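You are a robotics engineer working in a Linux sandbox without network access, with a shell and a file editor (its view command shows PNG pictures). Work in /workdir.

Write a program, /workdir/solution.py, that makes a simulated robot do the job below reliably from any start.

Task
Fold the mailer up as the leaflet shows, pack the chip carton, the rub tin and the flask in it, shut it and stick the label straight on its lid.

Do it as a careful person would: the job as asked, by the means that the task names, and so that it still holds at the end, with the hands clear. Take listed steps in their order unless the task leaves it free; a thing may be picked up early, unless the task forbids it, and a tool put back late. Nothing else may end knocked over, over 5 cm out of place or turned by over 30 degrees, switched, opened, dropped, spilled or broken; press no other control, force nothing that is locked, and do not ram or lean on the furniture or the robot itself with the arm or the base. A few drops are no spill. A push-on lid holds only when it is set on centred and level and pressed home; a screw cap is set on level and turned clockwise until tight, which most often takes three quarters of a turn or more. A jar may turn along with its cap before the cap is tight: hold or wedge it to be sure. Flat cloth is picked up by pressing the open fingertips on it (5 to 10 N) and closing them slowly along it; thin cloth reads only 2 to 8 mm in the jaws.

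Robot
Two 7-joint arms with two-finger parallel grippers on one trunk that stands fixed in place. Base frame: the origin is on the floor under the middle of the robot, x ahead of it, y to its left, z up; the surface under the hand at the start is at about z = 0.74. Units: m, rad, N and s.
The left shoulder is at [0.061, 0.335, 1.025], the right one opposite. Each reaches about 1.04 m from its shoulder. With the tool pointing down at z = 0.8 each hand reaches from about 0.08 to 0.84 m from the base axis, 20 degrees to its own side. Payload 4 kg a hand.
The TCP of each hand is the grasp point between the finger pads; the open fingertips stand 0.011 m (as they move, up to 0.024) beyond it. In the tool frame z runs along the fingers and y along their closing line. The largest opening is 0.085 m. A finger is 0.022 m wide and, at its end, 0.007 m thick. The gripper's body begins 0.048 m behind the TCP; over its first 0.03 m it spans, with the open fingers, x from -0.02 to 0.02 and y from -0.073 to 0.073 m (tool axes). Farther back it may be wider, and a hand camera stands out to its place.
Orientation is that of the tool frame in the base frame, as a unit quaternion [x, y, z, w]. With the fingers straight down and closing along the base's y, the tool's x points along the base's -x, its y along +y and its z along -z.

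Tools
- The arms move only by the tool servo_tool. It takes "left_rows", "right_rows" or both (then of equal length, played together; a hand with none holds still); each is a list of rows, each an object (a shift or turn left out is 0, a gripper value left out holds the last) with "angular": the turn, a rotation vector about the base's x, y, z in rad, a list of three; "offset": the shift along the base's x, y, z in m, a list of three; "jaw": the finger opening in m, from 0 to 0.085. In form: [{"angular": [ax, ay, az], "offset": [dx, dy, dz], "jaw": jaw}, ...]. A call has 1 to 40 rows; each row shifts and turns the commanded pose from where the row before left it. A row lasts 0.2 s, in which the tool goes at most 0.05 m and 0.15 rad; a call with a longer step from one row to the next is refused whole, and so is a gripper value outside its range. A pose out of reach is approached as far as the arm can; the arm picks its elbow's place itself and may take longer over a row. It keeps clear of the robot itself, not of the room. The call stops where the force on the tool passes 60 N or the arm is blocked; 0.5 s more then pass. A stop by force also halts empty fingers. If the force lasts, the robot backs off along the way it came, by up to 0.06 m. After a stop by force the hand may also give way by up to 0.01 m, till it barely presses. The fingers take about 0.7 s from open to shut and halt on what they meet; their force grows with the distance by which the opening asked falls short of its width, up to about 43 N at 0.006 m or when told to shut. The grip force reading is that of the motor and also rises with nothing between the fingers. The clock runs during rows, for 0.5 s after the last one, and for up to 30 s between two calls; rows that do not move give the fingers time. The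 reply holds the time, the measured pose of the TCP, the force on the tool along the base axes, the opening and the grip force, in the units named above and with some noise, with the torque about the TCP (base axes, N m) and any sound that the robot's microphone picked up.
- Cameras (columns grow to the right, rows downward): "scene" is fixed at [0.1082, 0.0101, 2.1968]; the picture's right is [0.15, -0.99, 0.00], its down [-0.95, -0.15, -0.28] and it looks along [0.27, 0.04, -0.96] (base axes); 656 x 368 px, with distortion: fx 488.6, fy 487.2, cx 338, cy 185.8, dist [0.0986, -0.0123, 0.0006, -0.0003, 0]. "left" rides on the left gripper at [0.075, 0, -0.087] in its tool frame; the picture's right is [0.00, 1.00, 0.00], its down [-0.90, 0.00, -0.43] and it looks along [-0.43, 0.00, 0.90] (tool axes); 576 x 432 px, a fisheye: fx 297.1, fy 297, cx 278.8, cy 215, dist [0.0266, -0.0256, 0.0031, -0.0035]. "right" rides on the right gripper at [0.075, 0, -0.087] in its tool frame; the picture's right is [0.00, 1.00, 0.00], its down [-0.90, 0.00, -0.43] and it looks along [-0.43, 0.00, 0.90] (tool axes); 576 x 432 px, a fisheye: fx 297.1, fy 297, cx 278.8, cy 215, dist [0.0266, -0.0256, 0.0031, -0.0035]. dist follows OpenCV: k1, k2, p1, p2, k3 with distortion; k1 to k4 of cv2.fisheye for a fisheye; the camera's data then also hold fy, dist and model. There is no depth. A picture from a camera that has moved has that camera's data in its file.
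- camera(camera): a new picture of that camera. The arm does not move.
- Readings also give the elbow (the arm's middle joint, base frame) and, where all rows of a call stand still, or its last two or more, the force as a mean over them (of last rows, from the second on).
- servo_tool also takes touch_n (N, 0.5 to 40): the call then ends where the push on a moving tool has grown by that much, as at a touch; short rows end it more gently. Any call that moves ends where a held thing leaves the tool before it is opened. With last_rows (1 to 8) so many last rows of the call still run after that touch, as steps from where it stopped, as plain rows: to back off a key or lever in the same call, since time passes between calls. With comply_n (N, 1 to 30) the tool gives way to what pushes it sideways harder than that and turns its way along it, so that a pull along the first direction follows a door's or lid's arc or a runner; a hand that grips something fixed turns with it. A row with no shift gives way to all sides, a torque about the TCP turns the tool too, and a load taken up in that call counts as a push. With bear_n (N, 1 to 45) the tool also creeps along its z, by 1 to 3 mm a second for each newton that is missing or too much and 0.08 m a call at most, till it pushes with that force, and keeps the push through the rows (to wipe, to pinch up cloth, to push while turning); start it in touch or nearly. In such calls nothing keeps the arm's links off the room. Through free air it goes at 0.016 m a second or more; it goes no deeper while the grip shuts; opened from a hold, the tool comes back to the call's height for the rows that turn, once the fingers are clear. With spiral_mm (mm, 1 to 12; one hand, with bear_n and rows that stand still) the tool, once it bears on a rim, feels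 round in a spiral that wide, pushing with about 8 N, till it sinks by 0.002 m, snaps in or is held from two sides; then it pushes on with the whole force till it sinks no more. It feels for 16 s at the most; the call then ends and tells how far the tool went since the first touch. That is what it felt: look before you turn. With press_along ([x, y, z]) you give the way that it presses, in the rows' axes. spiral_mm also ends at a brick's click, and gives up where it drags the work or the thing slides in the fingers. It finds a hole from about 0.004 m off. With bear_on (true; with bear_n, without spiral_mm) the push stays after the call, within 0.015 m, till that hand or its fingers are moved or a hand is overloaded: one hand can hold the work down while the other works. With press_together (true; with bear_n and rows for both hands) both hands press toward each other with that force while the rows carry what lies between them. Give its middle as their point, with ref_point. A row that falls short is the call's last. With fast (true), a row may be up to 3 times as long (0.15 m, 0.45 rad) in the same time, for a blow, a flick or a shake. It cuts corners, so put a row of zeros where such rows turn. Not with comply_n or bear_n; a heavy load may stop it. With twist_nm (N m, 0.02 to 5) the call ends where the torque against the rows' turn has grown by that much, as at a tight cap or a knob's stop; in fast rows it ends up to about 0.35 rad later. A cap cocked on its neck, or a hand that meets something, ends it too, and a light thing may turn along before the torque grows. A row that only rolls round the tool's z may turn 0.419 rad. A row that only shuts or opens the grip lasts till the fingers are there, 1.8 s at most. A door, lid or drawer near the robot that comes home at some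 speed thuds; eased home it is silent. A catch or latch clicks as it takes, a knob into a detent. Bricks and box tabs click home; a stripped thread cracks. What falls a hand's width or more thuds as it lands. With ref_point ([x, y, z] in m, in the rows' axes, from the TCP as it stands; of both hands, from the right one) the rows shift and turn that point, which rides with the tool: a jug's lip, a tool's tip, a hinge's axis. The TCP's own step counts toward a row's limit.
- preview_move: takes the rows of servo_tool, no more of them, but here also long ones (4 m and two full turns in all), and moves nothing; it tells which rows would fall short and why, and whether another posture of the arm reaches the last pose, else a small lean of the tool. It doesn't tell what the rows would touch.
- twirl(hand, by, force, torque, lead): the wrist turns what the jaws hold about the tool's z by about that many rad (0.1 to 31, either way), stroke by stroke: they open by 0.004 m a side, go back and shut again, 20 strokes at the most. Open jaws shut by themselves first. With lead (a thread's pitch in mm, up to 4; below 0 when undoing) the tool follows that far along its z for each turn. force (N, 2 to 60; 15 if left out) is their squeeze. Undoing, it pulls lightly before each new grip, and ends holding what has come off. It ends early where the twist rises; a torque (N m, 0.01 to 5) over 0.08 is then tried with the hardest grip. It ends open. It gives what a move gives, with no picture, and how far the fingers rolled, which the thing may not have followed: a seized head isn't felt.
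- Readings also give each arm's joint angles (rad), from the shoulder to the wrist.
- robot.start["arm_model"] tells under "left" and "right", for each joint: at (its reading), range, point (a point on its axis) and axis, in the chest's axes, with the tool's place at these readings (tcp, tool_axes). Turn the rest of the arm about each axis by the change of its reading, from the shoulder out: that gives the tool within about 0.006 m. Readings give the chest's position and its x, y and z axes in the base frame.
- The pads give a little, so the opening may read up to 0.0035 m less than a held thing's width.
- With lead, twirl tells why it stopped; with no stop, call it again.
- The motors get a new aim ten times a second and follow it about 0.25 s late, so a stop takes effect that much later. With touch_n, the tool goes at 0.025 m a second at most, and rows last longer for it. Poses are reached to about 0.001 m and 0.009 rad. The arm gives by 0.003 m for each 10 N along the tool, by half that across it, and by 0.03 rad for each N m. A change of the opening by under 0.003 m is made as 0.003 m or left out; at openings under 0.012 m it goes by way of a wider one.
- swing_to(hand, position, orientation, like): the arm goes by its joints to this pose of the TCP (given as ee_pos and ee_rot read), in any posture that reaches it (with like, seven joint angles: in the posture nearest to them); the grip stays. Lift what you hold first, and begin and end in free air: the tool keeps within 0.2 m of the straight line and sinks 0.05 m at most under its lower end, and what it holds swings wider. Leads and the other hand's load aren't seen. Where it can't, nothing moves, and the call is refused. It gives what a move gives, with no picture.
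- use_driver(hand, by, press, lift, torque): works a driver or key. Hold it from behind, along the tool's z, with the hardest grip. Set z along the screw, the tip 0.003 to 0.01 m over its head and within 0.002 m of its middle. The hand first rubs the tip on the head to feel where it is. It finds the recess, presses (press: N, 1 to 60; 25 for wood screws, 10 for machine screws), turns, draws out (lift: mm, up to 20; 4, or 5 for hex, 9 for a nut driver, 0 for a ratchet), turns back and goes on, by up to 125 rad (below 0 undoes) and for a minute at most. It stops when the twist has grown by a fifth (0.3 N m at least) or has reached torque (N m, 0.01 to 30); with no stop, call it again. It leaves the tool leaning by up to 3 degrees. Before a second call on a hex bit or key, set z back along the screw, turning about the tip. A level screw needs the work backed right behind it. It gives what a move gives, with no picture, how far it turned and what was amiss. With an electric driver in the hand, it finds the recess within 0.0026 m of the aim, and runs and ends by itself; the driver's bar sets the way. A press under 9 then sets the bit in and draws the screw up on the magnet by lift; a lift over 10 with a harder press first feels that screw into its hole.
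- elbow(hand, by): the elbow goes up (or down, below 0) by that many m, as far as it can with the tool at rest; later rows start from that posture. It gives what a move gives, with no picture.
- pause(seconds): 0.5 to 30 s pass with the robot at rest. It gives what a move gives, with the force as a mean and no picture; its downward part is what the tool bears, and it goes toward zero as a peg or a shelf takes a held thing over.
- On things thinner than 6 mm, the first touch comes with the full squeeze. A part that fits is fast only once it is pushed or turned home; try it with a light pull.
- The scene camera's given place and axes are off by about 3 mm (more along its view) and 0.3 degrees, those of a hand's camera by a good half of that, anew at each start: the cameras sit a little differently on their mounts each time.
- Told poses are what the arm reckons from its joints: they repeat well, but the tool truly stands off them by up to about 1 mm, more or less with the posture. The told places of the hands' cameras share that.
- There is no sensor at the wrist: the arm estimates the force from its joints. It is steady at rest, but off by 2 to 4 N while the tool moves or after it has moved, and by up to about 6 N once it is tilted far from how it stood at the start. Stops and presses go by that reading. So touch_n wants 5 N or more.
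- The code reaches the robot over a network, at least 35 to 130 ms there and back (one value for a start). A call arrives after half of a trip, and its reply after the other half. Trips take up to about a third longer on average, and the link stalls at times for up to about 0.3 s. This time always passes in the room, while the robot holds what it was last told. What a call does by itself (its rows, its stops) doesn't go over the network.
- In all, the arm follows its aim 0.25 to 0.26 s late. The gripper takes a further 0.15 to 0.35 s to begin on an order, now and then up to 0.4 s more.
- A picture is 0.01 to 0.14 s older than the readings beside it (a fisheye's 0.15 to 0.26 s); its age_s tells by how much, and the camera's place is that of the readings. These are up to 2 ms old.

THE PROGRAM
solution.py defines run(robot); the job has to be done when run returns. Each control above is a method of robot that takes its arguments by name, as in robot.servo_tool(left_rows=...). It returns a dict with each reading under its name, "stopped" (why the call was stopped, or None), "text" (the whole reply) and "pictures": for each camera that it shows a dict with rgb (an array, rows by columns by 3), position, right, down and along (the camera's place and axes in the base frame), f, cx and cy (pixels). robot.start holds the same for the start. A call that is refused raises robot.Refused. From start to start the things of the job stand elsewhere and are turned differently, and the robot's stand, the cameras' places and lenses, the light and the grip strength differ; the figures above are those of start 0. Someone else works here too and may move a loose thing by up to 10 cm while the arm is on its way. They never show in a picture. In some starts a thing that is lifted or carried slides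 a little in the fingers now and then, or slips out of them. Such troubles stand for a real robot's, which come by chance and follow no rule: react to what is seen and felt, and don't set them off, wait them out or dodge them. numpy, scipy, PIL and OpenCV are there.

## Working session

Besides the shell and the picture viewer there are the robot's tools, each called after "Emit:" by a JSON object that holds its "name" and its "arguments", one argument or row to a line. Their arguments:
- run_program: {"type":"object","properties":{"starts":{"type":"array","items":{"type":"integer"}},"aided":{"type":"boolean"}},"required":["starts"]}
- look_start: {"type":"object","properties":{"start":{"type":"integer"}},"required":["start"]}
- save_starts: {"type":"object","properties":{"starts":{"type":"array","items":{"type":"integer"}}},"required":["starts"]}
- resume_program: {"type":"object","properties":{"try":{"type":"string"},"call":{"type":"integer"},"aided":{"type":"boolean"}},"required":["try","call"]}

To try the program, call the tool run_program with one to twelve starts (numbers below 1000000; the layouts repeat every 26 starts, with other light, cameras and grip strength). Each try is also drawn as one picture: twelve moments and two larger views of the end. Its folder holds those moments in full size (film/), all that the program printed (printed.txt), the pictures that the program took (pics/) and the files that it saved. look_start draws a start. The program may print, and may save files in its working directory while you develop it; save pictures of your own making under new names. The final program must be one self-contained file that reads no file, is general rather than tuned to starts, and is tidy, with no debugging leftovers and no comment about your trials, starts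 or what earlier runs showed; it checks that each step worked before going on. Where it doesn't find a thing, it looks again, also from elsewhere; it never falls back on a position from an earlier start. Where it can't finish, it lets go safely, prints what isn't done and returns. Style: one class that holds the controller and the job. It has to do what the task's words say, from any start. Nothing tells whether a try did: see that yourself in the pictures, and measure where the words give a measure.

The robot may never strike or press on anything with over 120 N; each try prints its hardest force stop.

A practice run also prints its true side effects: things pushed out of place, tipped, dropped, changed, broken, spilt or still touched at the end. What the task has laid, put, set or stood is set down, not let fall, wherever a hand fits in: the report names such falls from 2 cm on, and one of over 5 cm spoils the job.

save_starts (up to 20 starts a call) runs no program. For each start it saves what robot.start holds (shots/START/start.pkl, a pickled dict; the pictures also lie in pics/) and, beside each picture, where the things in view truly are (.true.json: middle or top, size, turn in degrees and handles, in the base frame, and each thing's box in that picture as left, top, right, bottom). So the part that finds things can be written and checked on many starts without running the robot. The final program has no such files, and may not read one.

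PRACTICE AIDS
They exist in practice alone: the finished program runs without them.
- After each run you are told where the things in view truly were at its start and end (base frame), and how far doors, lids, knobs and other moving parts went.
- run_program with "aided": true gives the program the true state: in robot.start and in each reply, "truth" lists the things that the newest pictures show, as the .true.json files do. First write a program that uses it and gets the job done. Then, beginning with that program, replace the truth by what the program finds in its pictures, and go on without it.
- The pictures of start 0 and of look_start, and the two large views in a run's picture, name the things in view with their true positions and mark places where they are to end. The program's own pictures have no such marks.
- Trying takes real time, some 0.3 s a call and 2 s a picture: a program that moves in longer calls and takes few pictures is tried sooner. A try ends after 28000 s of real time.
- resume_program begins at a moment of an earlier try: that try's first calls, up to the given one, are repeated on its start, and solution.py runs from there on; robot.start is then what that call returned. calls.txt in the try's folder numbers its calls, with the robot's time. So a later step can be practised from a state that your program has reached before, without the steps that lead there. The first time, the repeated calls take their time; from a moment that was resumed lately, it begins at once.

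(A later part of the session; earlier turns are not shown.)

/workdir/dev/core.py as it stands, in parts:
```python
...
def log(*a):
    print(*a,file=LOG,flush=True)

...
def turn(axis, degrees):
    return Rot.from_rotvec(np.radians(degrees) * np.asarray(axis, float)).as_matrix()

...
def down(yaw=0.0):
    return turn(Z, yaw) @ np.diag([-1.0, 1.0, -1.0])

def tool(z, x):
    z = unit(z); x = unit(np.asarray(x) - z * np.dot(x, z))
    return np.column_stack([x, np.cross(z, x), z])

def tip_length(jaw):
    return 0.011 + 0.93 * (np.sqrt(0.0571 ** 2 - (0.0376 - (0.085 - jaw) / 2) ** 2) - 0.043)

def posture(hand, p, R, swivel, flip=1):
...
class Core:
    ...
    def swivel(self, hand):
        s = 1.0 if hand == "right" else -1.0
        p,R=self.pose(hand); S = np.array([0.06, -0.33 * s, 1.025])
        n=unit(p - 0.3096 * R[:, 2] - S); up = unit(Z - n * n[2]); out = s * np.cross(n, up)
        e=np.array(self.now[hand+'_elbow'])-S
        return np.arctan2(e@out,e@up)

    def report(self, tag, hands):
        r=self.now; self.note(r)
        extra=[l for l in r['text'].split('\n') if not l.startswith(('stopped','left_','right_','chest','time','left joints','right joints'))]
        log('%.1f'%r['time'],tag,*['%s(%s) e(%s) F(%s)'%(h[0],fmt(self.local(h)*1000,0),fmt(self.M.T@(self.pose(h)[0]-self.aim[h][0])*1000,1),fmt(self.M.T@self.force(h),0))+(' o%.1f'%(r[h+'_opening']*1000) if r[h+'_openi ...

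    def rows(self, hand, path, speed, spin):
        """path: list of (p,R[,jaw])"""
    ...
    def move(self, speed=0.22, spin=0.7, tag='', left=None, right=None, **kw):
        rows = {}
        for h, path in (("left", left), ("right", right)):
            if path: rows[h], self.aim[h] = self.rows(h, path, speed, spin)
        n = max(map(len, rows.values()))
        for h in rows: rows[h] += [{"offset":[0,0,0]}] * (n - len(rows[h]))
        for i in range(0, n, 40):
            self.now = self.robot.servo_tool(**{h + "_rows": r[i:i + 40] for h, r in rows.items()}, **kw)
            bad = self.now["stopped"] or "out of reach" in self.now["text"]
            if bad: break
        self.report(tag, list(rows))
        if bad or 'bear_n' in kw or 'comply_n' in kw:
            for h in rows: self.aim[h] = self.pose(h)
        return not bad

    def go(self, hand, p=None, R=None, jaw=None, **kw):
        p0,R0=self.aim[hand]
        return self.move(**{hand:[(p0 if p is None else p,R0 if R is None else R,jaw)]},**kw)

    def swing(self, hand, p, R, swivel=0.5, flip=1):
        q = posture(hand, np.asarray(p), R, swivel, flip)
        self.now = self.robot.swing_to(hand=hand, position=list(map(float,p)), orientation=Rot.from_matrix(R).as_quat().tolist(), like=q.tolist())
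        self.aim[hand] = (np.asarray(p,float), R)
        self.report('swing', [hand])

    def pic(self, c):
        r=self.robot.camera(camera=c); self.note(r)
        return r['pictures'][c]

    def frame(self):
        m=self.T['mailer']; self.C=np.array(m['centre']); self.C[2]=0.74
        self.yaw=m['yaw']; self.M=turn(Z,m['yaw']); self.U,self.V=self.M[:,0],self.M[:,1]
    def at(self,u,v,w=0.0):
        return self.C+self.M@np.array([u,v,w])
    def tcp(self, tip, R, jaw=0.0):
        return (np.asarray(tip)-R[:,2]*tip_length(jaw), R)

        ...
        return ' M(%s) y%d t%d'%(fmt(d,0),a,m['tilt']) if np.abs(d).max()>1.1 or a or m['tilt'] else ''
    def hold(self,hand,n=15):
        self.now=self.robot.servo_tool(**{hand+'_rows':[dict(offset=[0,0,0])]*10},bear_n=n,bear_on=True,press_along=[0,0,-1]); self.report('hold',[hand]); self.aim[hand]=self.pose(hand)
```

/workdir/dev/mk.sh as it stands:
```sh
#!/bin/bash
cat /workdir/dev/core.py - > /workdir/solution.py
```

```bash
cd /workdir; dev/mk.sh <<'E'
def run(robot):
    c=Core(robot); U,V=c.U,c.V
    c.swing('left',[0.45,0.40,0.98],down(0))
    c.swing('right',[0.45,-0.40,0.98],down(0))
    c.pic('scene')
    RL=tool(turn(U,-15)@-Z,V); RR=tool(-Z,-V)
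    log(RL[:,2],V)
    RL=tool(turn(V,-20)@-Z,-U)
    c.move(left=[c.tcp(c.at(-0.05,0.0,0.08),RL,0.085)+(0.085,),c.tcp(c.at(-0.05,0.0,0.010),RL,0.085)],right=[c.tcp(c.at(0.06,-0.15,0.12),RR)+(0,),c.tcp(c.at(0.06,-0.146,0.01),RR)])
    c.hold('left',30)
    c.go('right',*c.tcp(c.at(0.06,-0.146,-0.003),RR),speed=0.01,touch_n=5,tag='table')
    c.go('right',c.aim['right'][0]+0.0003*Z,tag='up')
    c.go('right',c.aim['right'][0]+0.012*V,speed=0.005,touch_n=4,tag='edge')
    p0=c.aim['right'][0]; log('edge at v',(p0-c.C)@V+0.011)
    L=0.0703
    c.go('right',p0+0.004*V,tag='press')
    for th in (2,4,6,8,10,15,20,30,45,60):
        t=np.radians(th)
        c.go('right',p0+(0.004+L*(1-np.cos(t)))*V+(L*np.sin(t)-0.012*np.clip((th-40)/50,0,1))*Z,speed=0.03,tag='arc%d'%th)
    c.pic('right')
    c.go('right',c.aim['right'][0]-0.05*V,speed=0.05,tag='back')
    c.now=robot.pause(seconds=10); c.report('10s',['right'])
E
```

```text
(no output)
```

Emit:
{"name": "run_program", "arguments": {
  "starts": [8],
  "aided": true
}}

```text
start 8: the program ran to its end; ended at 66 s after 23 calls; force stops 0; side effects: none; picture: runs/008_start8/film.png
truly, at the start (base frame, m): mailer middle [0.512, 0.032, 0.741], turned -93.0 degrees; chip carton middle [0.442, 0.451, 0.748], turned -140.0 degrees; mailer inside top [0.516, 0.032, 0.743], turned -93.0 degrees; rub tin middle [0.571, 0.509, 0.748], turned 16.0 degrees; flask middle [0.676, 0.237, 0.748], turned 16.0 degrees; label middle [0.459, -0.294, 0.815], turned -82.0 degrees; mailer right front ear middle [0.413, -0.085, 0.741], turned to -0.0 degrees (shut 90.0, open 0.0); mailer right outer wall middle [0.505, -0.102, 0.741], turned to -0.0 degrees (shut 90.0, open 0.0); mailer right wall top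 middle [0.503, -0.141, 0.741], turned to 0.0 degrees (shut 90.0, open 0.0); mailer front wall middle [0.418, 0.037, 0.741], turned to 0.0 degrees (shut 90.0, open 0.0); mailer right inner wall middle [0.501, -0.179, 0.741], turned to 0.0 degrees (shut 90.0, open 0.0); mailer right back ear middle [0.599, -0.094, 0.741], turned to 0.0 degrees (shut 90.0, open 0.0); mailer back wall middle [0.607, 0.027, 0.741], turned to -0.0 degrees (shut 90.0, open 0.0); label feeder middle [0.494, -0.289, 0.777], turned -82.0 degrees; mailer left front ear middle [0.425, 0.158, 0.741], turned to -0.0 degrees (shut 90.0, open 0.0); mailer left outer wall middle [0.519, 0.166, 0.741], turned to -0.0 degrees (shut 90.0, open 0.0)
truly, at the end (base frame, m): mailer middle [0.524, 0.031, 0.742], turned -92.0 degrees; chip carton middle [0.442, 0.451, 0.748], turned -140.0 degrees; mailer inside top [0.528, 0.031, 0.743], turned -92.0 degrees; rub tin middle [0.571, 0.509, 0.748], turned 16.0 degrees; flask middle [0.676, 0.237, 0.748], turned 16.0 degrees; label middle [0.459, -0.294, 0.815], turned -82.0 degrees; mailer left outer wall middle [0.528, 0.165, 0.742], turned to -0.0 degrees (shut 90.0, open 0.0); mailer front wall middle [0.43, 0.034, 0.742], turned to -0.0 degrees (shut 90.0, open 0.0); mailer left wall top middle [0.53, 0.204, 0.742], turned to 0.0 degrees (shut 90.0, open 0.0); mailer left front ear middle [0.435, 0.156, 0.742], turned to 0.0 degrees (shut 90.0, open 0.0); mailer right front ear middle [0.427, -0.087, 0.742], turned to 0.0 degrees (shut 90.0, open 0.0); mailer left inner wall middle [0.531, 0.242, 0.742], turned to 0.0 degrees (shut 90.0, open 0.0); mailer left back ear middle [0.621, 0.15, 0.742], turned to 0.0 degrees (shut 90.0, open 0.0); mailer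 back wall middle [0.619, 0.028, 0.741], turned to 0.0 degrees (shut 90.0, open 0.0); mailer right outer wall middle [0.52, -0.103, 0.742], turned to 0.0 degrees (shut 90.0, open 0.0); mailer right wall top middle [0.518, -0.141, 0.742], turned to -0.0 degrees (shut 90.0, open 0.0)
truly, parts that move: mailer right front ear turns from 90 (shut) to 0 (open) degrees: -0 at the start, -0 to -0 on the way, 0 at the end; mailer right outer wall turns from 90 (shut) to 0 (open) degrees: -0 at the start, -0 to -0 on the way, 0 at the end; mailer right wall top turns from 90 (shut) to 0 (open) degrees: 0 at the start, 0 to 0 on the way, -0 at the end; mailer front wall turns from 90 (shut) to 0 (open) degrees: 0 at the start, 0 to 0 on the way, -0 at the end; mailer right inner wall turns from 90 (shut) to 0 (open) degrees: 0 at the start, 0 to 0 on the way, 0 at the end; mailer right back ear turns from 90 (shut) to 0 (open) degrees: 0 at the start, 0 to 0 on the way, 0 at the end; mailer back wall turns from 90 (shut) to 0 (open) degrees: -0 at the start, -0 to -0 on the way, 0 at the end; mailer left front ear turns from 90 (shut) to 0 (open) degrees: -0 at the start, -0 to -0 on the way, 0 at the end
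```

```bash
cd /workdir; cat $(ls -d runs/* | tail -1)/log.txt
```

```text
16.7 swing l(-364,-81,229) e(0.2,0.3,-0.3) F(1,-1,-1) o85.3  | 
20.8 swing r(434,-39,229) e(-0.2,0.3,-0.3) F(-1,-0,0) o85.3  | 
[-0.2585  0.0135 -0.9659] [ 0.9986 -0.0523  0.    ]
24.0  l(-107,-14,107) e(-56.3,-14.7,97.2) F(-0,-0,-1) o85.3 r(60,-150,120) e(0.2,-4.2,110.4) F(0,1,-1)  left hand out of reach, approached as far as the arm can: row 10 (row 10: joint 7 at its end (1 is at the shoulder); short by 0.006 m and 0.035 rad) | 
25.0 hold l(-109,-15,96) e(-2.2,-0.8,-11.4) F(-1,-0,-1) o85.3  left hand out of reach, approached as far as the arm can: row 2 (row 2: joint 7 at its end (1 is at the shoulder); short by 0.0 m and 0.0 rad) | 
38.7 table r(60,-144,-0) e(0.1,1.7,3.0) F(0,0,1) TOUCH | 
39.5 up r(60,-144,-0) e(-0.2,-0.0,-0.3) F(0,0,1)  | 
42.7 edge r(60,-132,0) e(0.2,0.2,-0.2) F(-2,-1,-1)  |  M(1,8,0) y1 t0
edge at v -0.12125062981311872
43.5 press r(60,-128,0) e(0.1,0.4,0.1) F(-2,1,-0)  |  M(0,12,1) y1 t0
44.3 arc2 r(60,-128,2) e(-0.2,0.4,-0.3) F(-2,1,-0)  |  M(0,12,1) y1 t0
45.2 arc4 r(60,-128,6) e(0.0,0.5,0.4) F(-1,-1,-0)  |  M(0,12,1) y1 t0
46.0 arc6 r(60,-128,8) e(-0.1,0.1,0.2) F(-1,-1,-1)  |  M(0,12,1) y1 t0
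46.8 arc8 r(60,-128,10) e(-0.2,-0.1,-0.5) F(-3,-1,-0)  |  M(0,12,1) y1 t0
47.7 arc10 r(60,-126,12) e(-0.3,0.6,-0.1) F(-2,-0,-0)  |  M(0,12,1) y1 t0
48.7 arc15 r(59,-125,18) e(-0.9,0.5,-0.1) F(-1,-1,-2)  |  M(0,12,1) y1 t0
49.7 arc20 r(60,-124,24) e(-0.4,0.2,-0.0) F(-0,-0,-0)  |  M(0,12,1) y1 t0
51.0 arc30 r(59,-119,36) e(-0.6,0.2,0.3) F(-0,2,-0)  |  M(0,12,1) y1 t0
52.2 arc45 r(60,-107,49) e(-0.1,0.5,0.3) F(-0,-1,-1)  |  M(0,12,1) y1 t0
53.4 arc60 r(60,-93,57) e(-0.2,-0.4,0.3) F(-2,1,1)  |  M(0,12,1) y1 t0
55.1 back r(60,-143,56) e(0.1,0.2,-0.1) F(0,1,-2)  |  M(0,12,1) y1 t0
65.8 10s r(60,-143,56) e(-0.0,-0.3,-0.5) F(-0,2,-2)  |  M(0,12,1) y1 t0
```

```bash
cd /workdir; python3 - <<'E'
s=open('dev/core.py').read()
s=s.replace("""        if bad or 'bear_n' in kw""","""        if 'out of reach' in self.now['text']: raise RuntimeError('reach')
        if bad or 'bear_n' in kw""")
open('dev/core.py','w').write(s)
E
dev/mk.sh <<'E'
def run(robot):
    c=Core(robot); U,V=c.U,c.V
    RL=tool(turn(U,-15)@-Z,V); RR=tool(-Z,-V)
    c.swing('right',[0.45,-0.30,0.98],down(0))
    c.swing('left',c.at(-0.02,0.02,0.2),RL)
    c.move(left=[c.tcp(c.at(-0.02,0.03,0.08),RL,0.085)+(0.085,),c.tcp(c.at(-0.02,0.03,0.012),RL,0.085)],right=[c.tcp(c.at(0.04,-0.15,0.12),RR)+(0,),c.tcp(c.at(0.04,-0.146,0.01),RR)])
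    c.hold('left',30)
    c.go('right',*c.tcp(c.at(0.04,-0.146,-0.003),RR),speed=0.01,touch_n=5,tag='table')
    c.go('right',c.aim['right'][0]+0.0003*Z,tag='up')
    c.go('right',c.aim['right'][0]+0.012*V,speed=0.005,touch_n=4,tag='edge')
    p0=c.aim['right'][0]; log('edge at v',(p0-c.C)@V+0.011)
    L=0.0703
    c.go('right',p0+0.004*V,tag='press')
    for th in (2,4,6,8,10,15,20,30,45,60):
        t=np.radians(th)
        c.go('right',p0+(0.004+L*(1-np.cos(t)))*V+(L*np.sin(t)-0.012*np.clip((th-40)/50,0,1))*Z,speed=0.03,tag='arc%d'%th)
    c.pic('right')
    c.go('right',c.aim['right'][0]-0.05*V,speed=0.05,tag='back')
    c.now=robot.pause(seconds=10); c.report('10s',['right'])
E
```

```text
(no output)
```

Emit:
{"name": "run_program", "arguments": {
  "starts": [8],
  "aided": true
}}

```text
start 8: the program ran to its end; ended at 45 s after 21 calls; force stops 0; side effects: wm box is still touched; picture: runs/009_start8/film.png
truly, at the start (base frame, m): mailer middle [0.512, 0.032, 0.741], turned -93.0 degrees; chip carton middle [0.442, 0.451, 0.748], turned -140.0 degrees; mailer inside top [0.516, 0.032, 0.743], turned -93.0 degrees; rub tin middle [0.571, 0.509, 0.748], turned 16.0 degrees; flask middle [0.676, 0.237, 0.748], turned 16.0 degrees; label middle [0.459, -0.294, 0.815], turned -82.0 degrees; mailer right front ear middle [0.413, -0.085, 0.741], turned to -0.0 degrees (shut 90.0, open 0.0); mailer right outer wall middle [0.505, -0.102, 0.741], turned to -0.0 degrees (shut 90.0, open 0.0); mailer right wall top middle [0.503, -0.141, 0.741], turned to 0.0 degrees (shut 90.0, open 0.0); mailer front wall middle [0.418, 0.037, 0.741], turned to 0.0 degrees (shut 90.0, open 0.0); mailer right inner wall middle [0.501, -0.179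, 0.741], turned to 0.0 degrees (shut 90.0, open 0.0); mailer right back ear middle [0.599, -0.094, 0.741], turned to 0.0 degrees (shut 90.0, open 0.0); mailer back wall middle [0.607, 0.027, 0.741], turned to -0.0 degrees (shut 90.0, open 0.0); label feeder middle [0.494, -0.289, 0.777], turned -82.0 degrees; mailer left front ear middle [0.425, 0.158, 0.741], turned to -0.0 degrees (shut 90.0, open 0.0); mailer left outer wall middle [0.519, 0.166, 0.741], turned to -0.0 degrees (shut 90.0, open 0.0)
truly, at the end (base frame, m): mailer middle [0.515, 0.031, 0.741], turned -93.0 degrees; chip carton middle [0.442, 0.451, 0.748], turned -140.0 degrees; mailer inside top [0.519, 0.03, 0.743], turned -93.0 degrees; rub tin middle [0.571, 0.509, 0.748], turned 16.0 degrees; flask middle [0.676, 0.237, 0.748], turned 16.0 degrees; label middle [0.459, -0.294, 0.815], turned -82.0 degrees; mailer back wall middle [0.609, 0.026, 0.741], turned to 0.0 degrees (shut 90.0, open 0.0); mailer front wall middle [0.421, 0.035, 0.742], turned to 0.4 degrees (shut 90.0, open 0.0); mailer left back ear middle [0.613, 0.148, 0.742], turned to 0.0 degrees (shut 90.0, open 0.0); mailer left outer wall middle [0.521, 0.165, 0.742], turned to 0.2 degrees (shut 90.0, open 0.0); mailer right front ear middle [0.416, -0.086, 0.742], turned to 0.1 degrees (shut 90.0, open 0.0); mailer right back ear middle [0.602, -0.095, 0.742], turned to 0.1 degrees (shut 90.0, open 0.0); mailer lid middle [0.702, 0.022, 0.742], turned to -0.0 degrees (shut 90.0, open 0.0); mailer left wall top middle [0.523, 0.203, 0.742], turned to -0.0 degrees (shut 90.0, open 0.0); mailer right outer wall middle [0.509, -0.103, 0.742], turned to 0.1 degrees (shut 90.0, open 0.0); mailer left front ear middle [0.427,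 0.156, 0.742], turned to 0.0 degrees (shut 90.0, open 0.0)
truly, parts that move: mailer right front ear turns from 90 (shut) to 0 (open) degrees: -0 at the start, -0 to 0.1 on the way, 0.1 at the end; mailer right outer wall turns from 90 (shut) to 0 (open) degrees: -0 at the start, -0 to 0.2 on the way, 0.1 at the end; mailer right wall top turns from 90 (shut) to 0 (open) degrees: 0 at the start, 0 to 0 on the way, 0 at the end; mailer front wall turns from 90 (shut) to 0 (open) degrees: 0 at the start, 0 to 5.5 on the way, 0.4 at the end; mailer right inner wall turns from 90 (shut) to 0 (open) degrees: 0 at the start, 0 to 0 on the way, 0 at the end; mailer right back ear turns from 90 (shut) to 0 (open) degrees: 0 at the start, 0 to 0.1 on the way, 0.1 at the end; mailer back wall turns from 90 (shut) to 0 (open) degrees: -0 at the start, -0 to -0 on the way, 0 at the end; mailer left front ear turns from 90 (shut) to 0 (open) degrees: -0 at the start, -0 to -0 on the way, 0 at the end
```

```bash
cd /workdir; cat $(ls -d runs/* | tail -1)/log.txt
```

```text
3.4 swing r(335,-45,229) e(0.2,-0.2,-0.2) F(-1,-1,-2) o85.3  | 
10.1 swing l(-20,17,190) e(0.3,-0.1,0.6) F(-2,-1,0) o85.3  | 
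13.0  l(-20,30,12) e(-0.1,-0.0,0.3) F(0,-0,1) o85.3 r(40,-146,10) e(0.3,-0.3,-0.4) F(-1,1,0)  | 
15.7 hold l(-20,31,5) e(0.3,0.6,-7.3) F(-5,-10,31) o85.5  | 
17.8 table r(40,-146,-0) e(0.1,-0.4,3.0) F(-3,0,1) TOUCH | 
18.6 up r(40,-146,0) e(-0.1,0.1,0.0) F(-3,0,1)  | 
21.2 edge r(41,-140,1) e(0.4,-5.6,0.3) F(-1,-1,-1) TOUCH | 
edge at v -0.12897321083003263
22.1 press r(41,-138,-0) e(0.1,-2.2,-0.6) F(0,-4,0)  |  M(1,2,0) y0 t0
22.9 arc2 r(41,-138,1) e(0.4,-2.0,-1.8) F(0,-5,-2)  |  M(1,2,0) y0 t0
23.7 arc4 r(41,-138,4) e(0.3,-2.3,-1.6) F(0,-5,-2)  | fw=3 M(1,2,0) y0 t0
24.6 arc6 r(41,-138,6) e(-0.1,-2.2,-1.7) F(2,-4,-2)  | fw=4 M(1,2,0) y0 t0
25.4 arc8 r(40,-138,9) e(-0.4,-2.2,-1.0) F(1,-3,-1)  | fw=6 M(1,2,0) y0 t0
26.4 arc10 r(41,-135,12) e(0.3,0.2,-0.4) F(2,-1,-0)  |  M(1,3,0) y0 t0
27.4 arc15 r(40,-133,18) e(-0.1,0.1,-0.8) F(-1,0,1)  |  M(1,3,0) y0 t0
28.4 arc20 r(40,-132,24) e(-0.3,-0.4,-0.3) F(-2,-0,-1)  |  M(1,3,0) y0 t0
29.7 arc30 r(40,-126,35) e(-0.5,0.2,-0.2) F(-1,2,2)  |  M(1,3,0) y0 t0
30.9 arc45 r(40,-116,49) e(-0.7,-0.7,-0.1) F(-0,0,-0)  |  M(1,3,0) y0 t0
32.2 arc60 r(40,-101,56) e(-0.3,-0.3,-0.5) F(-0,-0,-1)  |  M(1,3,0) y0 t0
34.1 back r(40,-151,57) e(-0.1,-0.8,0.0) F(-2,1,2)  |  M(1,3,0) y0 t0
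44.7 10s r(40,-151,56) e(-0.1,-0.6,-0.3) F(-2,1,1)  |  M(1,3,0) y0 t0
```

```bash
cd /workdir; dev/mk.sh <<'E'
def run(robot):
    c=Core(robot); U,V=c.U,c.V
    RL=tool(turn(U,-5)@-Z,V)
    c.swing('right',[0.45,-0.30,0.98],down(0))
    c.swing('left',c.at(-0.02,0.02,0.2),RL)
    c.move(left=[c.tcp(c.at(-0.01,0.04,0.08),RL,0.085)+(0.085,),c.tcp(c.at(-0.01,0.04,0.012),RL,0.085)])
    c.hold('left',35)
    L=0.0703
    for name,RR,jaw,off,push in (('side',tool(-Z,-V),0,-0.011*V,0.007),('back',tool(-Z,U),0,-0.007*V,0.005),('inner',tool(turn(U,8)@-Z,U),0.05,None,0.005),('back',tool(-Z,U),0,-0.007*V,0.008),('inner',tool(turn(U,8)@-Z,U),0.05,None,0.008)):
        c.frame()
        if off is None: off=abs(RR[:,1]@V)/(RR[:,1]@V)*RR[:,1]*jaw/2
        log(name,push,RR[:,2]@V)
        E=c.at(0.04,-0.1293,0)+off
        c.move(right=[c.tcp(E-0.006*V+0.07*Z,RR,jaw)+(jaw,),c.tcp(E-0.006*V+0.01*Z,RR,jaw)])
        c.go('right',*c.tcp(E-0.006*V-0.003*Z,RR,jaw),speed=0.01,touch_n=5,tag='table')
        p0=c.aim['right'][0]+0.006*V
        c.go('right',p0+push*V,speed=0.02,tag='press')
        for th in (8,16,24):
            t=np.radians(th)
            c.go('right',p0+(push+L*(1-np.cos(t)))*V+L*np.sin(t)*Z,speed=0.05,tag='arc%d'%th)
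        c.go('right',c.aim['right'][0]-0.02*V,speed=0.05,tag='back')
        if c.T['front wall']['now']>3: break
    c.now=robot.pause(seconds=10); c.report('10s',['right'])
E
```

```text
(no output)
```

Emit:
{"name": "run_program", "arguments": {
  "starts": [8],
  "aided": true
}}

```text
start 8: the program ran to its end; ended at 73 s after 40 calls; force stops 0; side effects: wm box is still touched; picture: runs/010_start8/film.png
truly, at the start (base frame, m): mailer middle [0.512, 0.032, 0.741], turned -93.0 degrees; chip carton middle [0.442, 0.451, 0.748], turned -140.0 degrees; mailer inside top [0.516, 0.032, 0.743], turned -93.0 degrees; rub tin middle [0.571, 0.509, 0.748], turned 16.0 degrees; flask middle [0.676, 0.237, 0.748], turned 16.0 degrees; label middle [0.459, -0.294, 0.815], turned -82.0 degrees; mailer right front ear middle [0.413, -0.085, 0.741], turned to -0.0 degrees (shut 90.0, open 0.0); mailer right outer wall middle [0.505, -0.102, 0.741], turned to -0.0 degrees (shut 90.0, open 0.0); mailer right wall top middle [0.503, -0.141, 0.741], turned to 0.0 degrees (shut 90.0, open 0.0); mailer front wall middle [0.418, 0.037, 0.741], turned to 0.0 degrees (shut 90.0, open 0.0); mailer right inner wall middle [0.501, -0.179, 0.741], turned to 0.0 degrees (shut 90.0, open 0.0); mailer right back ear middle [0.599, -0.094, 0.741], turned to 0.0 degrees (shut 90.0, open 0.0); mailer back wall middle [0.607, 0.027, 0.741], turned to -0.0 degrees (shut 90.0, open 0.0); label feeder middle [0.494, -0.289, 0.777], turned -82.0 degrees; mailer left front ear middle [0.425, 0.158, 0.741], turned to -0.0 degrees (shut 90.0, open 0.0); mailer left outer wall middle [0.519, 0.166, 0.741], turned to -0.0 degrees (shut 90.0, open 0.0)
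truly, at the end (base frame, m): mailer middle [0.519, 0.029, 0.741], turned -92.0 degrees; chip carton middle [0.442, 0.451, 0.748], turned -140.0 degrees; mailer inside top [0.523, 0.029, 0.743], turned -92.0 degrees; rub tin middle [0.571, 0.509, 0.748], turned 16.0 degrees; flask middle [0.676, 0.237, 0.748], turned 16.0 degrees; label middle [0.459, -0.294, 0.815], turned -82.0 degrees; mailer back wall middle [0.614, 0.026, 0.742], turned to 0.1 degrees (shut 90.0, open 0.0); mailer front wall middle [0.425, 0.032, 0.744], turned to 3.4 degrees (shut 90.0, open 0.0); mailer right front ear middle [0.422, -0.09, 0.743], turned to -0.1 degrees (shut 90.0, open 0.0); mailer left back ear middle [0.616, 0.147, 0.742], turned to 0.1 degrees (shut 90.0, open 0.0); mailer left outer wall middle [0.523, 0.163, 0.742], turned to 0.2 degrees (shut 90.0, open 0.0); mailer right back ear middle [0.608, -0.096, 0.742], turned to 0.2 degrees (shut 90.0, open 0.0); mailer lid middle [0.706, 0.023, 0.742], turned to -0.1 degrees (shut 90.0, open 0.0); mailer right outer wall middle [0.515, -0.105, 0.742], turned to 0.2 degrees (shut 90.0, open 0.0); mailer left wall top middle [0.525, 0.201, 0.742], turned to -0.1 degrees (shut 90.0, open 0.0); mailer left front ear middle [0.43, 0.153, 0.743], turned to -0.1 degrees (shut 90.0, open 0.0)
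truly, parts that move: mailer right front ear turns from 90 (shut) to 0 (open) degrees: -0 at the start, -0.1 to -0 on the way, -0.1 at the end; mailer right outer wall turns from 90 (shut) to 0 (open) degrees: -0 at the start, -0 to 0.6 on the way, 0.2 at the end; mailer right wall top turns from 90 (shut) to 0 (open) degrees: 0 at the start, 0 to 0 on the way, 0 at the end; mailer front wall turns from 90 (shut) to 0 (open) degrees: 0 at the start, 0 to 20.2 on the way, 3.4 at the end; mailer right inner wall turns from 90 (shut) to 0 (open) degrees: 0 at the start, 0 to 0 on the way, 0 at the end; mailer right back ear turns from 90 (shut) to 0 (open) degrees: 0 at the start, 0 to 0.2 on the way, 0.2 at the end; mailer back wall turns from 90 (shut) to 0 (open) degrees: -0 at the start, -0 to 2.4 on the way, 0.1 at the end; mailer left front ear turns from 90 (shut) to 0 (open) degrees: -0 at the start, -0.1 to -0 on the way, -0.1 at the end
```

```bash
cd /workdir; cat $(ls -d runs/* | tail -1)/log.txt
```

```text
3.4 swing r(335,-45,230) e(0.2,-0.4,0.5) F(-1,-0,-2) o85.3  | 
9.8 swing l(-19,19,189) e(0.6,-0.3,0.2) F(-1,-0,-0) o85.3  | 
11.6  l(-10,40,12) e(0.3,-0.2,-0.4) F(-0,-0,0) o85.3  | 
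14.2 hold l(-9,40,3) e(0.6,0.1,-9.6) F(-5,-11,34) o85.5  | 
side 0.007 0.0
17.0  r(40,-148,10) e(-0.3,-1.2,-0.2) F(-3,1,-1)  | 
19.2 table r(40,-147,0) e(-0.2,-0.6,3.1) F(-2,0,-1) TOUCH | 
20.7 press r(42,-137,0) e(2.1,-2.7,0.2) F(1,-6,2)  |  M(1,4,0) y1 t0
21.5 arc8 r(41,-136,8) e(1.3,-3.0,-2.2) F(1,-4,-1)  | fw=6 M(1,4,1) y1 t0
22.4 arc16 r(40,-131,20) e(0.4,0.4,0.1) F(-1,1,1)  |  M(1,4,0) y1 t0
24.0 arc24 r(41,-128,28) e(0.7,-0.2,-0.8) F(-1,-1,-1)  |  M(1,4,0) y1 t0
25.1 back r(41,-148,28) e(1.2,0.2,-0.7) F(-1,2,-0)  |  M(1,4,0) y1 t0
back 0.005 0.0
29.2  r(40,-142,10) e(0.6,0.1,-0.3) F(-2,0,-0)  | 
31.3 table r(40,-143,0) e(0.7,-0.4,3.2) F(-1,2,1) TOUCH | 
32.5 press r(40,-133,2) e(-0.9,-1.2,2.1) F(1,-4,4)  | 
33.3 arc8 r(40,-130,10) e(-0.2,0.6,-0.3) F(-1,1,-1)  | 
34.9 arc16 r(41,-129,19) e(0.1,0.5,-0.8) F(-1,2,1)  | 
35.7 arc24 r(40,-126,28) e(-0.4,-0.4,-0.8) F(-1,1,1)  | 
36.8 back r(41,-145,28) e(0.1,0.5,-0.7) F(-1,1,-0)  | 
inner 0.005 0.1391731009600655
38.2  r(40,-111,12) e(-0.5,-0.7,-1.1) F(-1,1,0) o49.6  | 
40.0 table r(40,-111,4) e(-0.5,-0.2,3.9) F(-1,0,1) o49.6 TOUCH | 
41.3 press r(41,-104,4) e(0.6,-3.9,-0.5) F(-1,-6,1) o51.2  | 
42.1 arc8 r(41,-103,13) e(0.6,-3.6,-1.7) F(-2,-6,-2) o50.8  | fw=6
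43.0 arc16 r(41,-101,22) e(1.0,-4.0,-1.8) F(1,-7,-2) o51.2  | bw=2 fw=10 M(1,1,2) y0 t2
43.8 arc24 r(41,-99,30) e(0.8,-4.9,-2.7) F(2,-6,-2) o51.2  | bw=2 fw=15 M(1,1,3) y0 t2
44.9 back r(41,-113,32) e(1.0,0.2,-0.8) F(-0,-0,2) o49.6  | 
back 0.008 0.0
46.5  r(40,-142,10) e(0.2,0.3,0.2) F(-3,-1,-2)  | 
48.5 table r(41,-143,-0) e(0.7,-0.7,3.0) F(-1,-0,-1) TOUCH | 
50.0 press r(40,-134,-0) e(-0.3,-5.1,-0.1) F(-1,-10,2)  | 
50.8 arc8 r(41,-133,8) e(-0.2,-4.9,-1.5) F(1,-7,-0)  | fw=6
51.6 arc16 r(41,-132,17) e(0.4,-5.1,-1.9) F(1,-8,-1)  | bw=1 fw=11 M(-0,1,2) y0 t1
52.5 arc24 r(41,-129,26) e(0.4,-5.8,-2.1) F(0,-10,-0)  | bw=2 fw=17 M(-0,1,2) y0 t2
53.5 back r(40,-142,29) e(-0.6,1.0,0.3) F(-2,-1,2)  | fw=1
inner 0.008 0.1391731009600655
54.9  r(41,-110,14) e(0.3,0.6,0.2) F(-1,1,-2) o50.4  | fw=1
57.0 table r(41,-110,4) e(0.3,0.5,3.7) F(-1,1,-1) o50.4 TOUCH | fw=1
58.5 press r(40,-102,4) e(-1.0,-5.8,-0.4) F(-2,-10,-0) o52.4  | fw=1
59.3 arc8 r(40,-102,12) e(-0.9,-6.2,-1.9) F(-2,-10,-0) o52.4  | fw=8
60.1 arc16 r(40,-100,22) e(-0.9,-6.5,-1.6) F(1,-10,-2) o52.4  | fw=14 M(-0,1,1) y0 t1
61.0 arc24 r(40,-97,31) e(-0.8,-6.6,-1.8) F(1,-11,-0) o52.8  | bw=1 fw=20 M(-0,1,2) y0 t1
62.0 back r(41,-109,33) e(-0.0,0.5,-0.1) F(-2,-1,1) o50.4  | fw=3
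72.6 10s r(41,-110,33) e(-0.0,0.4,-0.2) F(-2,-1,1) o50.4  | fw=3
```

```bash
cd /workdir; python3 - <<'E'
s=open('dev/core.py').read()
s+='''
    def travel(self, hand, p, R, jaw=None, top=1.0, tag='travel', go=True):
        p0,R0=self.aim[hand]; p=np.asarray(p,float)
        top=max(top,0.0)
        a=np.r_[p0[:2],max(p0[2],top)]; b=np.r_[p[:2],max(p[2],top)]
        ax=np.cross(R0[:,2],R[:,2]); ang=np.arctan2(np.linalg.norm(ax),R0[:,2]@R[:,2]); ax=ax/(np.linalg.norm(ax)+1e-12)
        D=(Rot.from_rotvec(ax*ang).as_matrix()@R0).T@R; roll=np.arctan2(D[1,0],D[0,0])
        q7=self.now[hand+'_joint angles'][6]; best=None
        for r in (roll,roll-2*np.pi,roll+2*np.pi):
            n=max(2,int(abs(r)/0.28)+1,int(np.linalg.norm(b-a)/0.08)+1)
            path=[(a+(b-a)*t,Rot.from_rotvec(ax*ang*t).as_matrix()@R0@turn(Z,np.degrees(r*t))) for t in np.linspace(0,1,n+1)]
            qs=[posture(hand,*w,0.55) for w in path]
            j=np.unwrap([q7]+[q[6] for q in qs if q is not None])
            if best is None or abs(j[-1])<best[0]: best=(abs(j[-1]),path,j)
        path=[w+(jaw,) for w in best[1]]+[(p,R,jaw)]
        if not go: return path
        self.move(**{hand:path},tag=tag+' j7 %.2f'%best[2][-1])
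        log('    q',self.now[hand+'_joint angles'],'sw%d'%np.degrees(self.swivel(hand)))
    def frame(self):
        m=self.T['mailer']; self.C=np.array(m['centre']); self.C[2]=0.74
        self.yaw=m['yaw']
        ref={'right outer wall':(0.0983,0),'left outer wall':(-0.0983,0),'front wall':(0,-0.059),'back wall':(0,0.059)}
        self.M=turn(Z,m['yaw']); self.U,self.V=self.M[:,0],self.M[:,1]
    def drag(self,hand,xy,yaw,sign=1):
        self.frame(); R=tool(-Z,sign*self.V)
        self.travel(hand,*self.tcp(self.at(0,0,0.012),R,0.085),0.085,top=0.9)
        self.hold(hand,12,on=False)
        p=self.aim[hand][0]; d=(yaw-self.yaw+180)%360-180
        self.go(hand,np.r_[xy,p[2]],turn(Z,d)@R,speed=0.1,spin=0.5,tag='drag',bear_n=12)
        self.go(hand,self.aim[hand][0]+0.03*Z); self.frame(); log('at',self.C,self.yaw)
    def hook(self,hand,point,out,tilt,jaw,side):
        """pose with the inner tip edge of the outer finger at point; out: horizontal outward; side: camera direction"""
        z=-Z*np.cos(np.radians(tilt))-out*np.sin(np.radians(tilt)); R=tool(z,side)
        y=out*np.cos(np.radians(tilt))-Z*np.sin(np.radians(tilt))
        return (np.asarray(point)-y*jaw/2-z*tip_length(jaw),R,jaw)
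'''
s=s.replace("def hold(self,hand,n=15):","def hold(self,hand,n=15,on=True):").replace("bear_on=True,press","bear_on=on,press")
open('dev/core.py','w').write(s)
E
dev/mk.sh <<'E'
def run(robot):
    c=Core(robot)
    c.travel('left',[0.45,0.40,0.98],down(0))
    c.drag('right',[0.41,0.0],-125)
    c.travel('right',[0.5,-0.3,0.95],down(90),top=0.9)
    c.pic('scene'); U,V=c.U,c.V
    RL=tool(turn(U,45)@-Z,V)
    c.travel('left',*c.tcp(c.at(0,-0.03,0.018),RL,0.085),0.085,top=0.9)
    c.hold('left',30)
    jaw=0.03; h='right'
    c.travel(h,*c.hook(h,c.at(0.0,0.316,0.008),V,10,jaw,-U),top=0.85)
    c.pic('right')
    c.go(h,c.aim[h][0]-0.012*Z,speed=0.01,touch_n=5,tag='table')
    dz=c.aim[h][0]-c.hook(h,c.at(0,0.316,0),V,10,jaw,-U)[0]; log('dz',dz); dz=dz[2]
    c.go(h,*c.hook(h,c.at(0,0.3085-0.005,dz),V,10,jaw,-U),speed=0.02,tag='press')
    for th,L,tilt in ((5,0.244,12),(10,0.243,17),(20,0.241,25),(35,0.238,30),(50,0.235,30),(70,0.232,30),(90,0.232,30),(105,0.232,30),(115,0.232,30)):
        t=np.radians(th)
        c.go(h,*c.hook(h,c.at(0,0.059+L*np.cos(t),dz+L*np.sin(t)),V,tilt,jaw,-U),speed=0.08,tag='arc%d'%th)
        if th==70: c.pic('scene')
    c.pic('scene')
    p=c.aim[h][0]
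    c.go(h,p+0.06*V+0.015*Z,tag='back'); c.go(h,p+0.12*V+0.015*Z,tag='back');c.go(h,p+0.18*V+0.015*Z,tag='back')
    c.now=robot.pause(seconds=20); c.report('20s',['right'])
E
```

```text
(no output)
```

Emit:
{"name": "run_program", "arguments": {
  "starts": [17],
  "aided": true
}}

```text
start 17: the program crashed; ended at 32 s after 10 calls; force stops 0; side effects: wm box is still touched; picture: runs/011_start17/film.png
truly, at the start (base frame, m): mailer middle [0.435, 0.029, 0.741], turned -86.0 degrees; chip carton middle [0.531, 0.374, 0.748], turned 33.0 degrees; mailer inside top [0.439, 0.03, 0.743], turned -86.0 degrees; rub tin middle [0.609, 0.51, 0.748], turned 135.0 degrees; flask middle [0.698, 0.334, 0.748], turned 78.0 degrees; label middle [0.462, -0.363, 0.815], turned -58.0 degrees; mailer left inner wall middle [0.419, 0.24, 0.741], turned to 0.0 degrees (shut 90.0, open 0.0); mailer left wall top middle [0.421, 0.202, 0.741], turned to 0.0 degrees (shut 90.0, open 0.0); mailer left outer wall middle [0.424, 0.163, 0.741], turned to -0.0 degrees (shut 90.0, open 0.0); mailer left back ear middle [0.518, 0.158, 0.741], turned to 0.0 degrees (shut 90.0, open 0.0); mailer right outer wall middle [0.445, -0.104, 0.741], turned to -0.0 degrees (shut 90.0, open 0.0); mailer right wall top middle [0.448, -0.143, 0.741], turned to 0.0 degrees (shut 90.0, open 0.0); mailer right inner wall middle [0.451, -0.181, 0.741], turned to 0.0 degrees (shut 90.0, open 0.0); mailer right back ear middle [0.537, -0.085, 0.741], turned to 0.0 degrees (shut 90.0, open 0.0); mailer left front ear middle [0.333, 0.143, 0.741], turned to -0.0 degrees (shut 90.0, open 0.0); mailer right front ear middle [0.351, -0.099, 0.741], turned to -0.0 degrees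 (shut 90.0, open 0.0)
truly, at the end (base frame, m): mailer middle [0.431, 0.021, 0.741], turned -87.0 degrees; chip carton middle [0.531, 0.374, 0.748], turned 33.0 degrees; mailer inside top [0.435, 0.021, 0.743], turned -87.0 degrees; rub tin middle [0.609, 0.51, 0.748], turned 135.0 degrees; flask middle [0.698, 0.334, 0.748], turned 78.0 degrees; label middle [0.462, -0.363, 0.815], turned -58.0 degrees; mailer front wall middle [0.337, 0.017, 0.742], turned to 0.1 degrees (shut 90.0, open 0.0); mailer right front ear middle [0.344, -0.104, 0.742], turned to 0.0 degrees (shut 90.0, open 0.0); mailer left front ear middle [0.333, 0.138, 0.742], turned to 0.0 degrees (shut 90.0, open 0.0); mailer back wall middle [0.526, 0.025, 0.741], turned to -0.0 degrees (shut 90.0, open 0.0); mailer right outer wall middle [0.437, -0.113, 0.741], turned to 0.0 degrees (shut 90.0, open 0.0); mailer left outer wall middle [0.425, 0.155, 0.742], turned to 0.0 degrees (shut 90.0, open 0.0); mailer right lid wing middle [0.624, -0.084, 0.742], turned to 0.0 degrees (shut 90.0, open 0.0); mailer tuck flap middle [0.708, 0.034, 0.741], turned to -0.0 degrees (shut 90.0, open 0.0); mailer lid middle [0.619, 0.03, 0.741], turned to 0.0 degrees (shut 90.0, open 0.0); mailer right wall top middle [0.439, -0.151, 0.742], turned to -0.0 degrees (shut 90.0, open 0.0)
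truly, parts that move: mailer left inner wall turns from 90 (shut) to 0 (open) degrees: 0 at the start, 0 to 0 on the way, -0 at the end; mailer left wall top turns from 90 (shut) to 0 (open) degrees: 0 at the start, 0 to 0 on the way, -0 at the end; mailer left outer wall turns from 90 (shut) to 0 (open) degrees: -0 at the start, -0 to -0 on the way, 0 at the end; mailer left back ear turns from 90 (shut) to 0 (open) degrees: 0 at the start, 0 to 0 on the way, 0 at the end; mailer right outer wall turns from 90 (shut) to 0 (open) degrees: -0 at the start, -0 to -0 on the way, 0 at the end; mailer right wall top turns from 90 (shut) to 0 (open) degrees: 0 at the start, 0 to 0 on the way, -0 at the end; mailer right inner wall turns from 90 (shut) to 0 (open) degrees: 0 at the start, 0 to 0 on the way, -0 at the end; mailer right back ear turns from 90 (shut) to 0 (open) degrees: 0 at the start, 0 to 0 on the way, 0 at the end
Traceback (most recent call last):
  File "solution.py", line 196, in run
    c.travel(h,*c.hook(h,c.at(0.0,0.316,0.008),V,10,jaw,-U),top=0.85)
    ~~~~~~~~^^^^^^^^^^^^^^^^^^^^^^^^^^^^^^^^^^^^^^^^^^^^^^^^^^^^^^^^^
  File "solution.py", line 167, in travel
    self.move(**{hand:path},tag=tag+' j7 %.2f'%best[2][-1])
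    ~~~~~~~~~^^^^^^^^^^^^^^^^^^^^^^^^^^^^^^^^^^^^^^^^^^^^^^
  File "solution.py", line 111, in move
    if 'out of reach' in self.now['text']: raise RuntimeError('reach')
                                           ^^^^^^^^^^^^^^^^^^^^^^^^^^^
RuntimeError: reach
```

```bash
cd /workdir; cat $(ls -d runs/* | tail -1)/log.txt
```

```text
1.8 travel j7 2.83 l(-369,41,229) e(-0.3,-0.2,0.0) F(0,1,-1) o85.1  | 
    q [-1.031, 0.763, -1.511, 1.728, 0.771, 1.417, 2.534] sw54
7.8 travel j7 -1.14 r(-1,-0,12) e(-0.8,-0.0,0.0) F(-1,-1,2) o85.1  | 
    q [0.873, 0.836, 0.182, 1.588, -0.199, 0.737, -0.532] sw-6
10.4 hold r(-1,0,3) e(-0.9,0.1,-9.7) F(2,-3,12) o85.7  | 
12.4 drag r(23,-25,2) e(-4.1,2.2,-0.9) F(-4,2,10) o86.8  |  M(7,-4,0) y-1 t0
13.2  r(27,-28,24) e(4.3,-2.9,-7.1) F(1,-0,-0) o85.1 in row 1 (right hand): the held thing left the tool |  M(8,-5,1) y-1 t0
at [0.431 0.021 0.74 ] -87.0
16.4 travel j7 -2.13 r(325,52,199) e(1.1,-0.4,0.1) F(-0,-0,1) o85.1  | 
    q [0.585, 0.471, 0.764, 1.691, -0.356, 1.122, -1.29] sw-20
23.8 travel j7 -2.53 l(1,-32,18) e(0.5,-1.5,0.4) F(0,1,1) o85.1  | 
    q [0.911, 0.934, -0.443, 2.192, 1.796, 1.107, -2.946] sw21
26.4 hold l(0,-31,11) e(0.5,-1.1,-7.3) F(-5,-4,28) o85.7  | 
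32.1 travel j7 -0.00 r(77,241,109) e(77.6,-61.7,98.4) F(-0,-1,0) o30.0  right hand out of reach, approached as far as the arm can: row 20 (row 20: joint 4 at its end (1 is at the shoulder); short by 0.012 m and 0.087 rad) | 
```

```bash
cd /workdir; python3 - <<'E'
s=open('dev/core.py').read()
s=s.replace("""            bad = self.now["stopped"] or""","""            open('q.txt','a').write(repr((tag,{h:r[i:i+40] for h,r in rows.items()},{k:v for k,v in self.now.items() if k.endswith(('angles','ee_pos','ee_rot','stopped'))}))+'\\n')
            bad = self.now["stopped"] or""")
open('dev/core.py','w').write(s)
E
dev/mk.sh <<'E'
def run(robot):
    c=Core(robot)
    c.travel('left',[0.45,0.40,0.98],down(0))
    h='right'
    def trial(name,u,v,xdir,jaw,n,shift,rot,about=None,tilt=0):
        c.frame(); x=c.M@xdir; R=tool(-Z+np.tan(np.radians(tilt))*x,x); log(name)
        c.travel(h,*c.tcp(c.at(u,v,0.012),R,jaw),jaw,top=0.79)
        c.hold(h,n,on=False)
        p=c.aim[h][0]; o=p if about is None else c.at(*about)
        path=[(o+turn(Z,rot*t)@(p-o)+np.array(shift)*t,turn(Z,rot*t)@R) for t in np.linspace(0,1,11)[1:]]
        c.move(**{h:path},speed=0.05,spin=0.4,tag='drag',bear_n=n)
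        c.go(h,c.aim[h][0]+0.03*Z); c.go(h,c.aim[h][0]+0.01*Z)
    trial('shift base',0,0,Y,0.085,12,[0,-0.04,0],0)
    trial('shift base 25',0,0,Y,0.085,25,[0,0.04,0],0)
    trial('shift closed',0,0,Y,0.0,12,[0.03,0,0],0)
    trial('turn inner',0.21,0,X,0.085,12,[0,0,0],-15,(0,0))
    trial('turn inner own',0.21,0,X,0.085,12,[0,0,0],15)
    trial('turn ear+outer',0.123,0.065,X,0.085,12,[0,0,0],-15,(0,0))
    trial('turn inner 25N',0.21,0,X,0.085,25,[0,0,0],15,(0,0))
    trial('turn base tilt',0,0,Y,0.085,12,[0,0,0],-15,None,15)
E
```

```text
(no output)
```

Emit:
{"name": "run_program", "arguments": {
  "starts": [17],
  "aided": true
}}

```text
start 17: the program ran to its end; ended at 78 s after 41 calls; force stops 1, the hardest at 60 N; side effects: none; picture: runs/012_start17/film.png
truly, at the start (base frame, m): mailer middle [0.435, 0.029, 0.741], turned -86.0 degrees; chip carton middle [0.531, 0.374, 0.748], turned 33.0 degrees; mailer inside top [0.439, 0.03, 0.743], turned -86.0 degrees; rub tin middle [0.609, 0.51, 0.748], turned 135.0 degrees; flask middle [0.698, 0.334, 0.748], turned 78.0 degrees; label middle [0.462, -0.363, 0.815], turned -58.0 degrees; mailer left inner wall middle [0.419, 0.24, 0.741], turned to 0.0 degrees (shut 90.0, open 0.0); mailer left wall top middle [0.421, 0.202, 0.741], turned to 0.0 degrees (shut 90.0, open 0.0); mailer left outer wall middle [0.424, 0.163, 0.741], turned to -0.0 degrees (shut 90.0, open 0.0); mailer left back ear middle [0.518, 0.158, 0.741], turned to 0.0 degrees (shut 90.0, open 0.0); mailer right outer wall middle [0.445, -0.104, 0.741], turned to -0.0 degrees (shut 90.0, open 0.0); mailer right wall top middle [0.448, -0.143, 0.741], turned to 0.0 degrees (shut 90.0, open 0.0); mailer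 right inner wall middle [0.451, -0.181, 0.741], turned to 0.0 degrees (shut 90.0, open 0.0); mailer right back ear middle [0.537, -0.085, 0.741], turned to 0.0 degrees (shut 90.0, open 0.0); mailer left front ear middle [0.333, 0.143, 0.741], turned to -0.0 degrees (shut 90.0, open 0.0); mailer right front ear middle [0.351, -0.099, 0.741], turned to -0.0 degrees (shut 90.0, open 0.0)
truly, at the end (base frame, m): mailer middle [0.443, 0.013, 0.741], turned -92.0 degrees; chip carton middle [0.531, 0.374, 0.748], turned 33.0 degrees; mailer inside top [0.447, 0.013, 0.743], turned -92.0 degrees; rub tin middle [0.609, 0.51, 0.748], turned 135.0 degrees; flask middle [0.698, 0.334, 0.748], turned 78.0 degrees; label middle [0.462, -0.363, 0.815], turned -58.0 degrees; mailer front wall middle [0.348, 0.016, 0.742], turned to 0.1 degrees (shut 90.0, open 0.0); mailer back wall middle [0.537, 0.009, 0.742], turned to 0.0 degrees (shut 90.0, open 0.0); mailer right outer wall middle [0.438, -0.121, 0.742], turned to 0.1 degrees (shut 90.0, open 0.0); mailer left outer wall middle [0.447, 0.147, 0.742], turned to 0.0 degrees (shut 90.0, open 0.0); mailer right front ear middle [0.345, -0.105, 0.742], turned to 0.1 degrees (shut 90.0, open 0.0); mailer left front ear middle [0.354, 0.137, 0.742], turned to 0.0 degrees (shut 90.0, open 0.0); mailer right back ear middle [0.531, -0.112, 0.742], turned to 0.1 degrees (shut 90.0, open 0.0); mailer left back ear middle [0.54, 0.131, 0.742], turned to 0.1 degrees (shut 90.0, open 0.0); mailer right wall top middle [0.436, -0.16, 0.742], turned to -0.4 degrees (shut 90.0, open 0.0); mailer left wall top middle [0.449, 0.185, 0.742], turned to -0.0 degrees (shut 90.0, open 0.0)
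truly, parts that move: mailer left inner wall turns from 90 (shut) to 0 (open) degrees: 0 at the start, 0 to 0 on the way, -0 at the end; mailer left wall top turns from 90 (shut) to 0 (open) degrees: 0 at the start, 0 to 0 on the way, -0 at the end; mailer left outer wall turns from 90 (shut) to 0 (open) degrees: -0 at the start, -0 to 0.1 on the way, 0 at the end; mailer left back ear turns from 90 (shut) to 0 (open) degrees: 0 at the start, 0 to 0.1 on the way, 0.1 at the end; mailer right outer wall turns from 90 (shut) to 0 (open) degrees: -0 at the start, -0 to 0.2 on the way, 0.1 at the end; mailer right wall top turns from 90 (shut) to 0 (open) degrees: 0 at the start, -0.4 to 0 on the way, -0.4 at the end; mailer right inner wall turns from 90 (shut) to 0 (open) degrees: 0 at the start, 0 to 0.5 on the way, 0.4 at the end; mailer right back ear turns from 90 (shut) to 0 (open) degrees: 0 at the start, -0.1 to 0.1 on the way, 0.1 at the end
```

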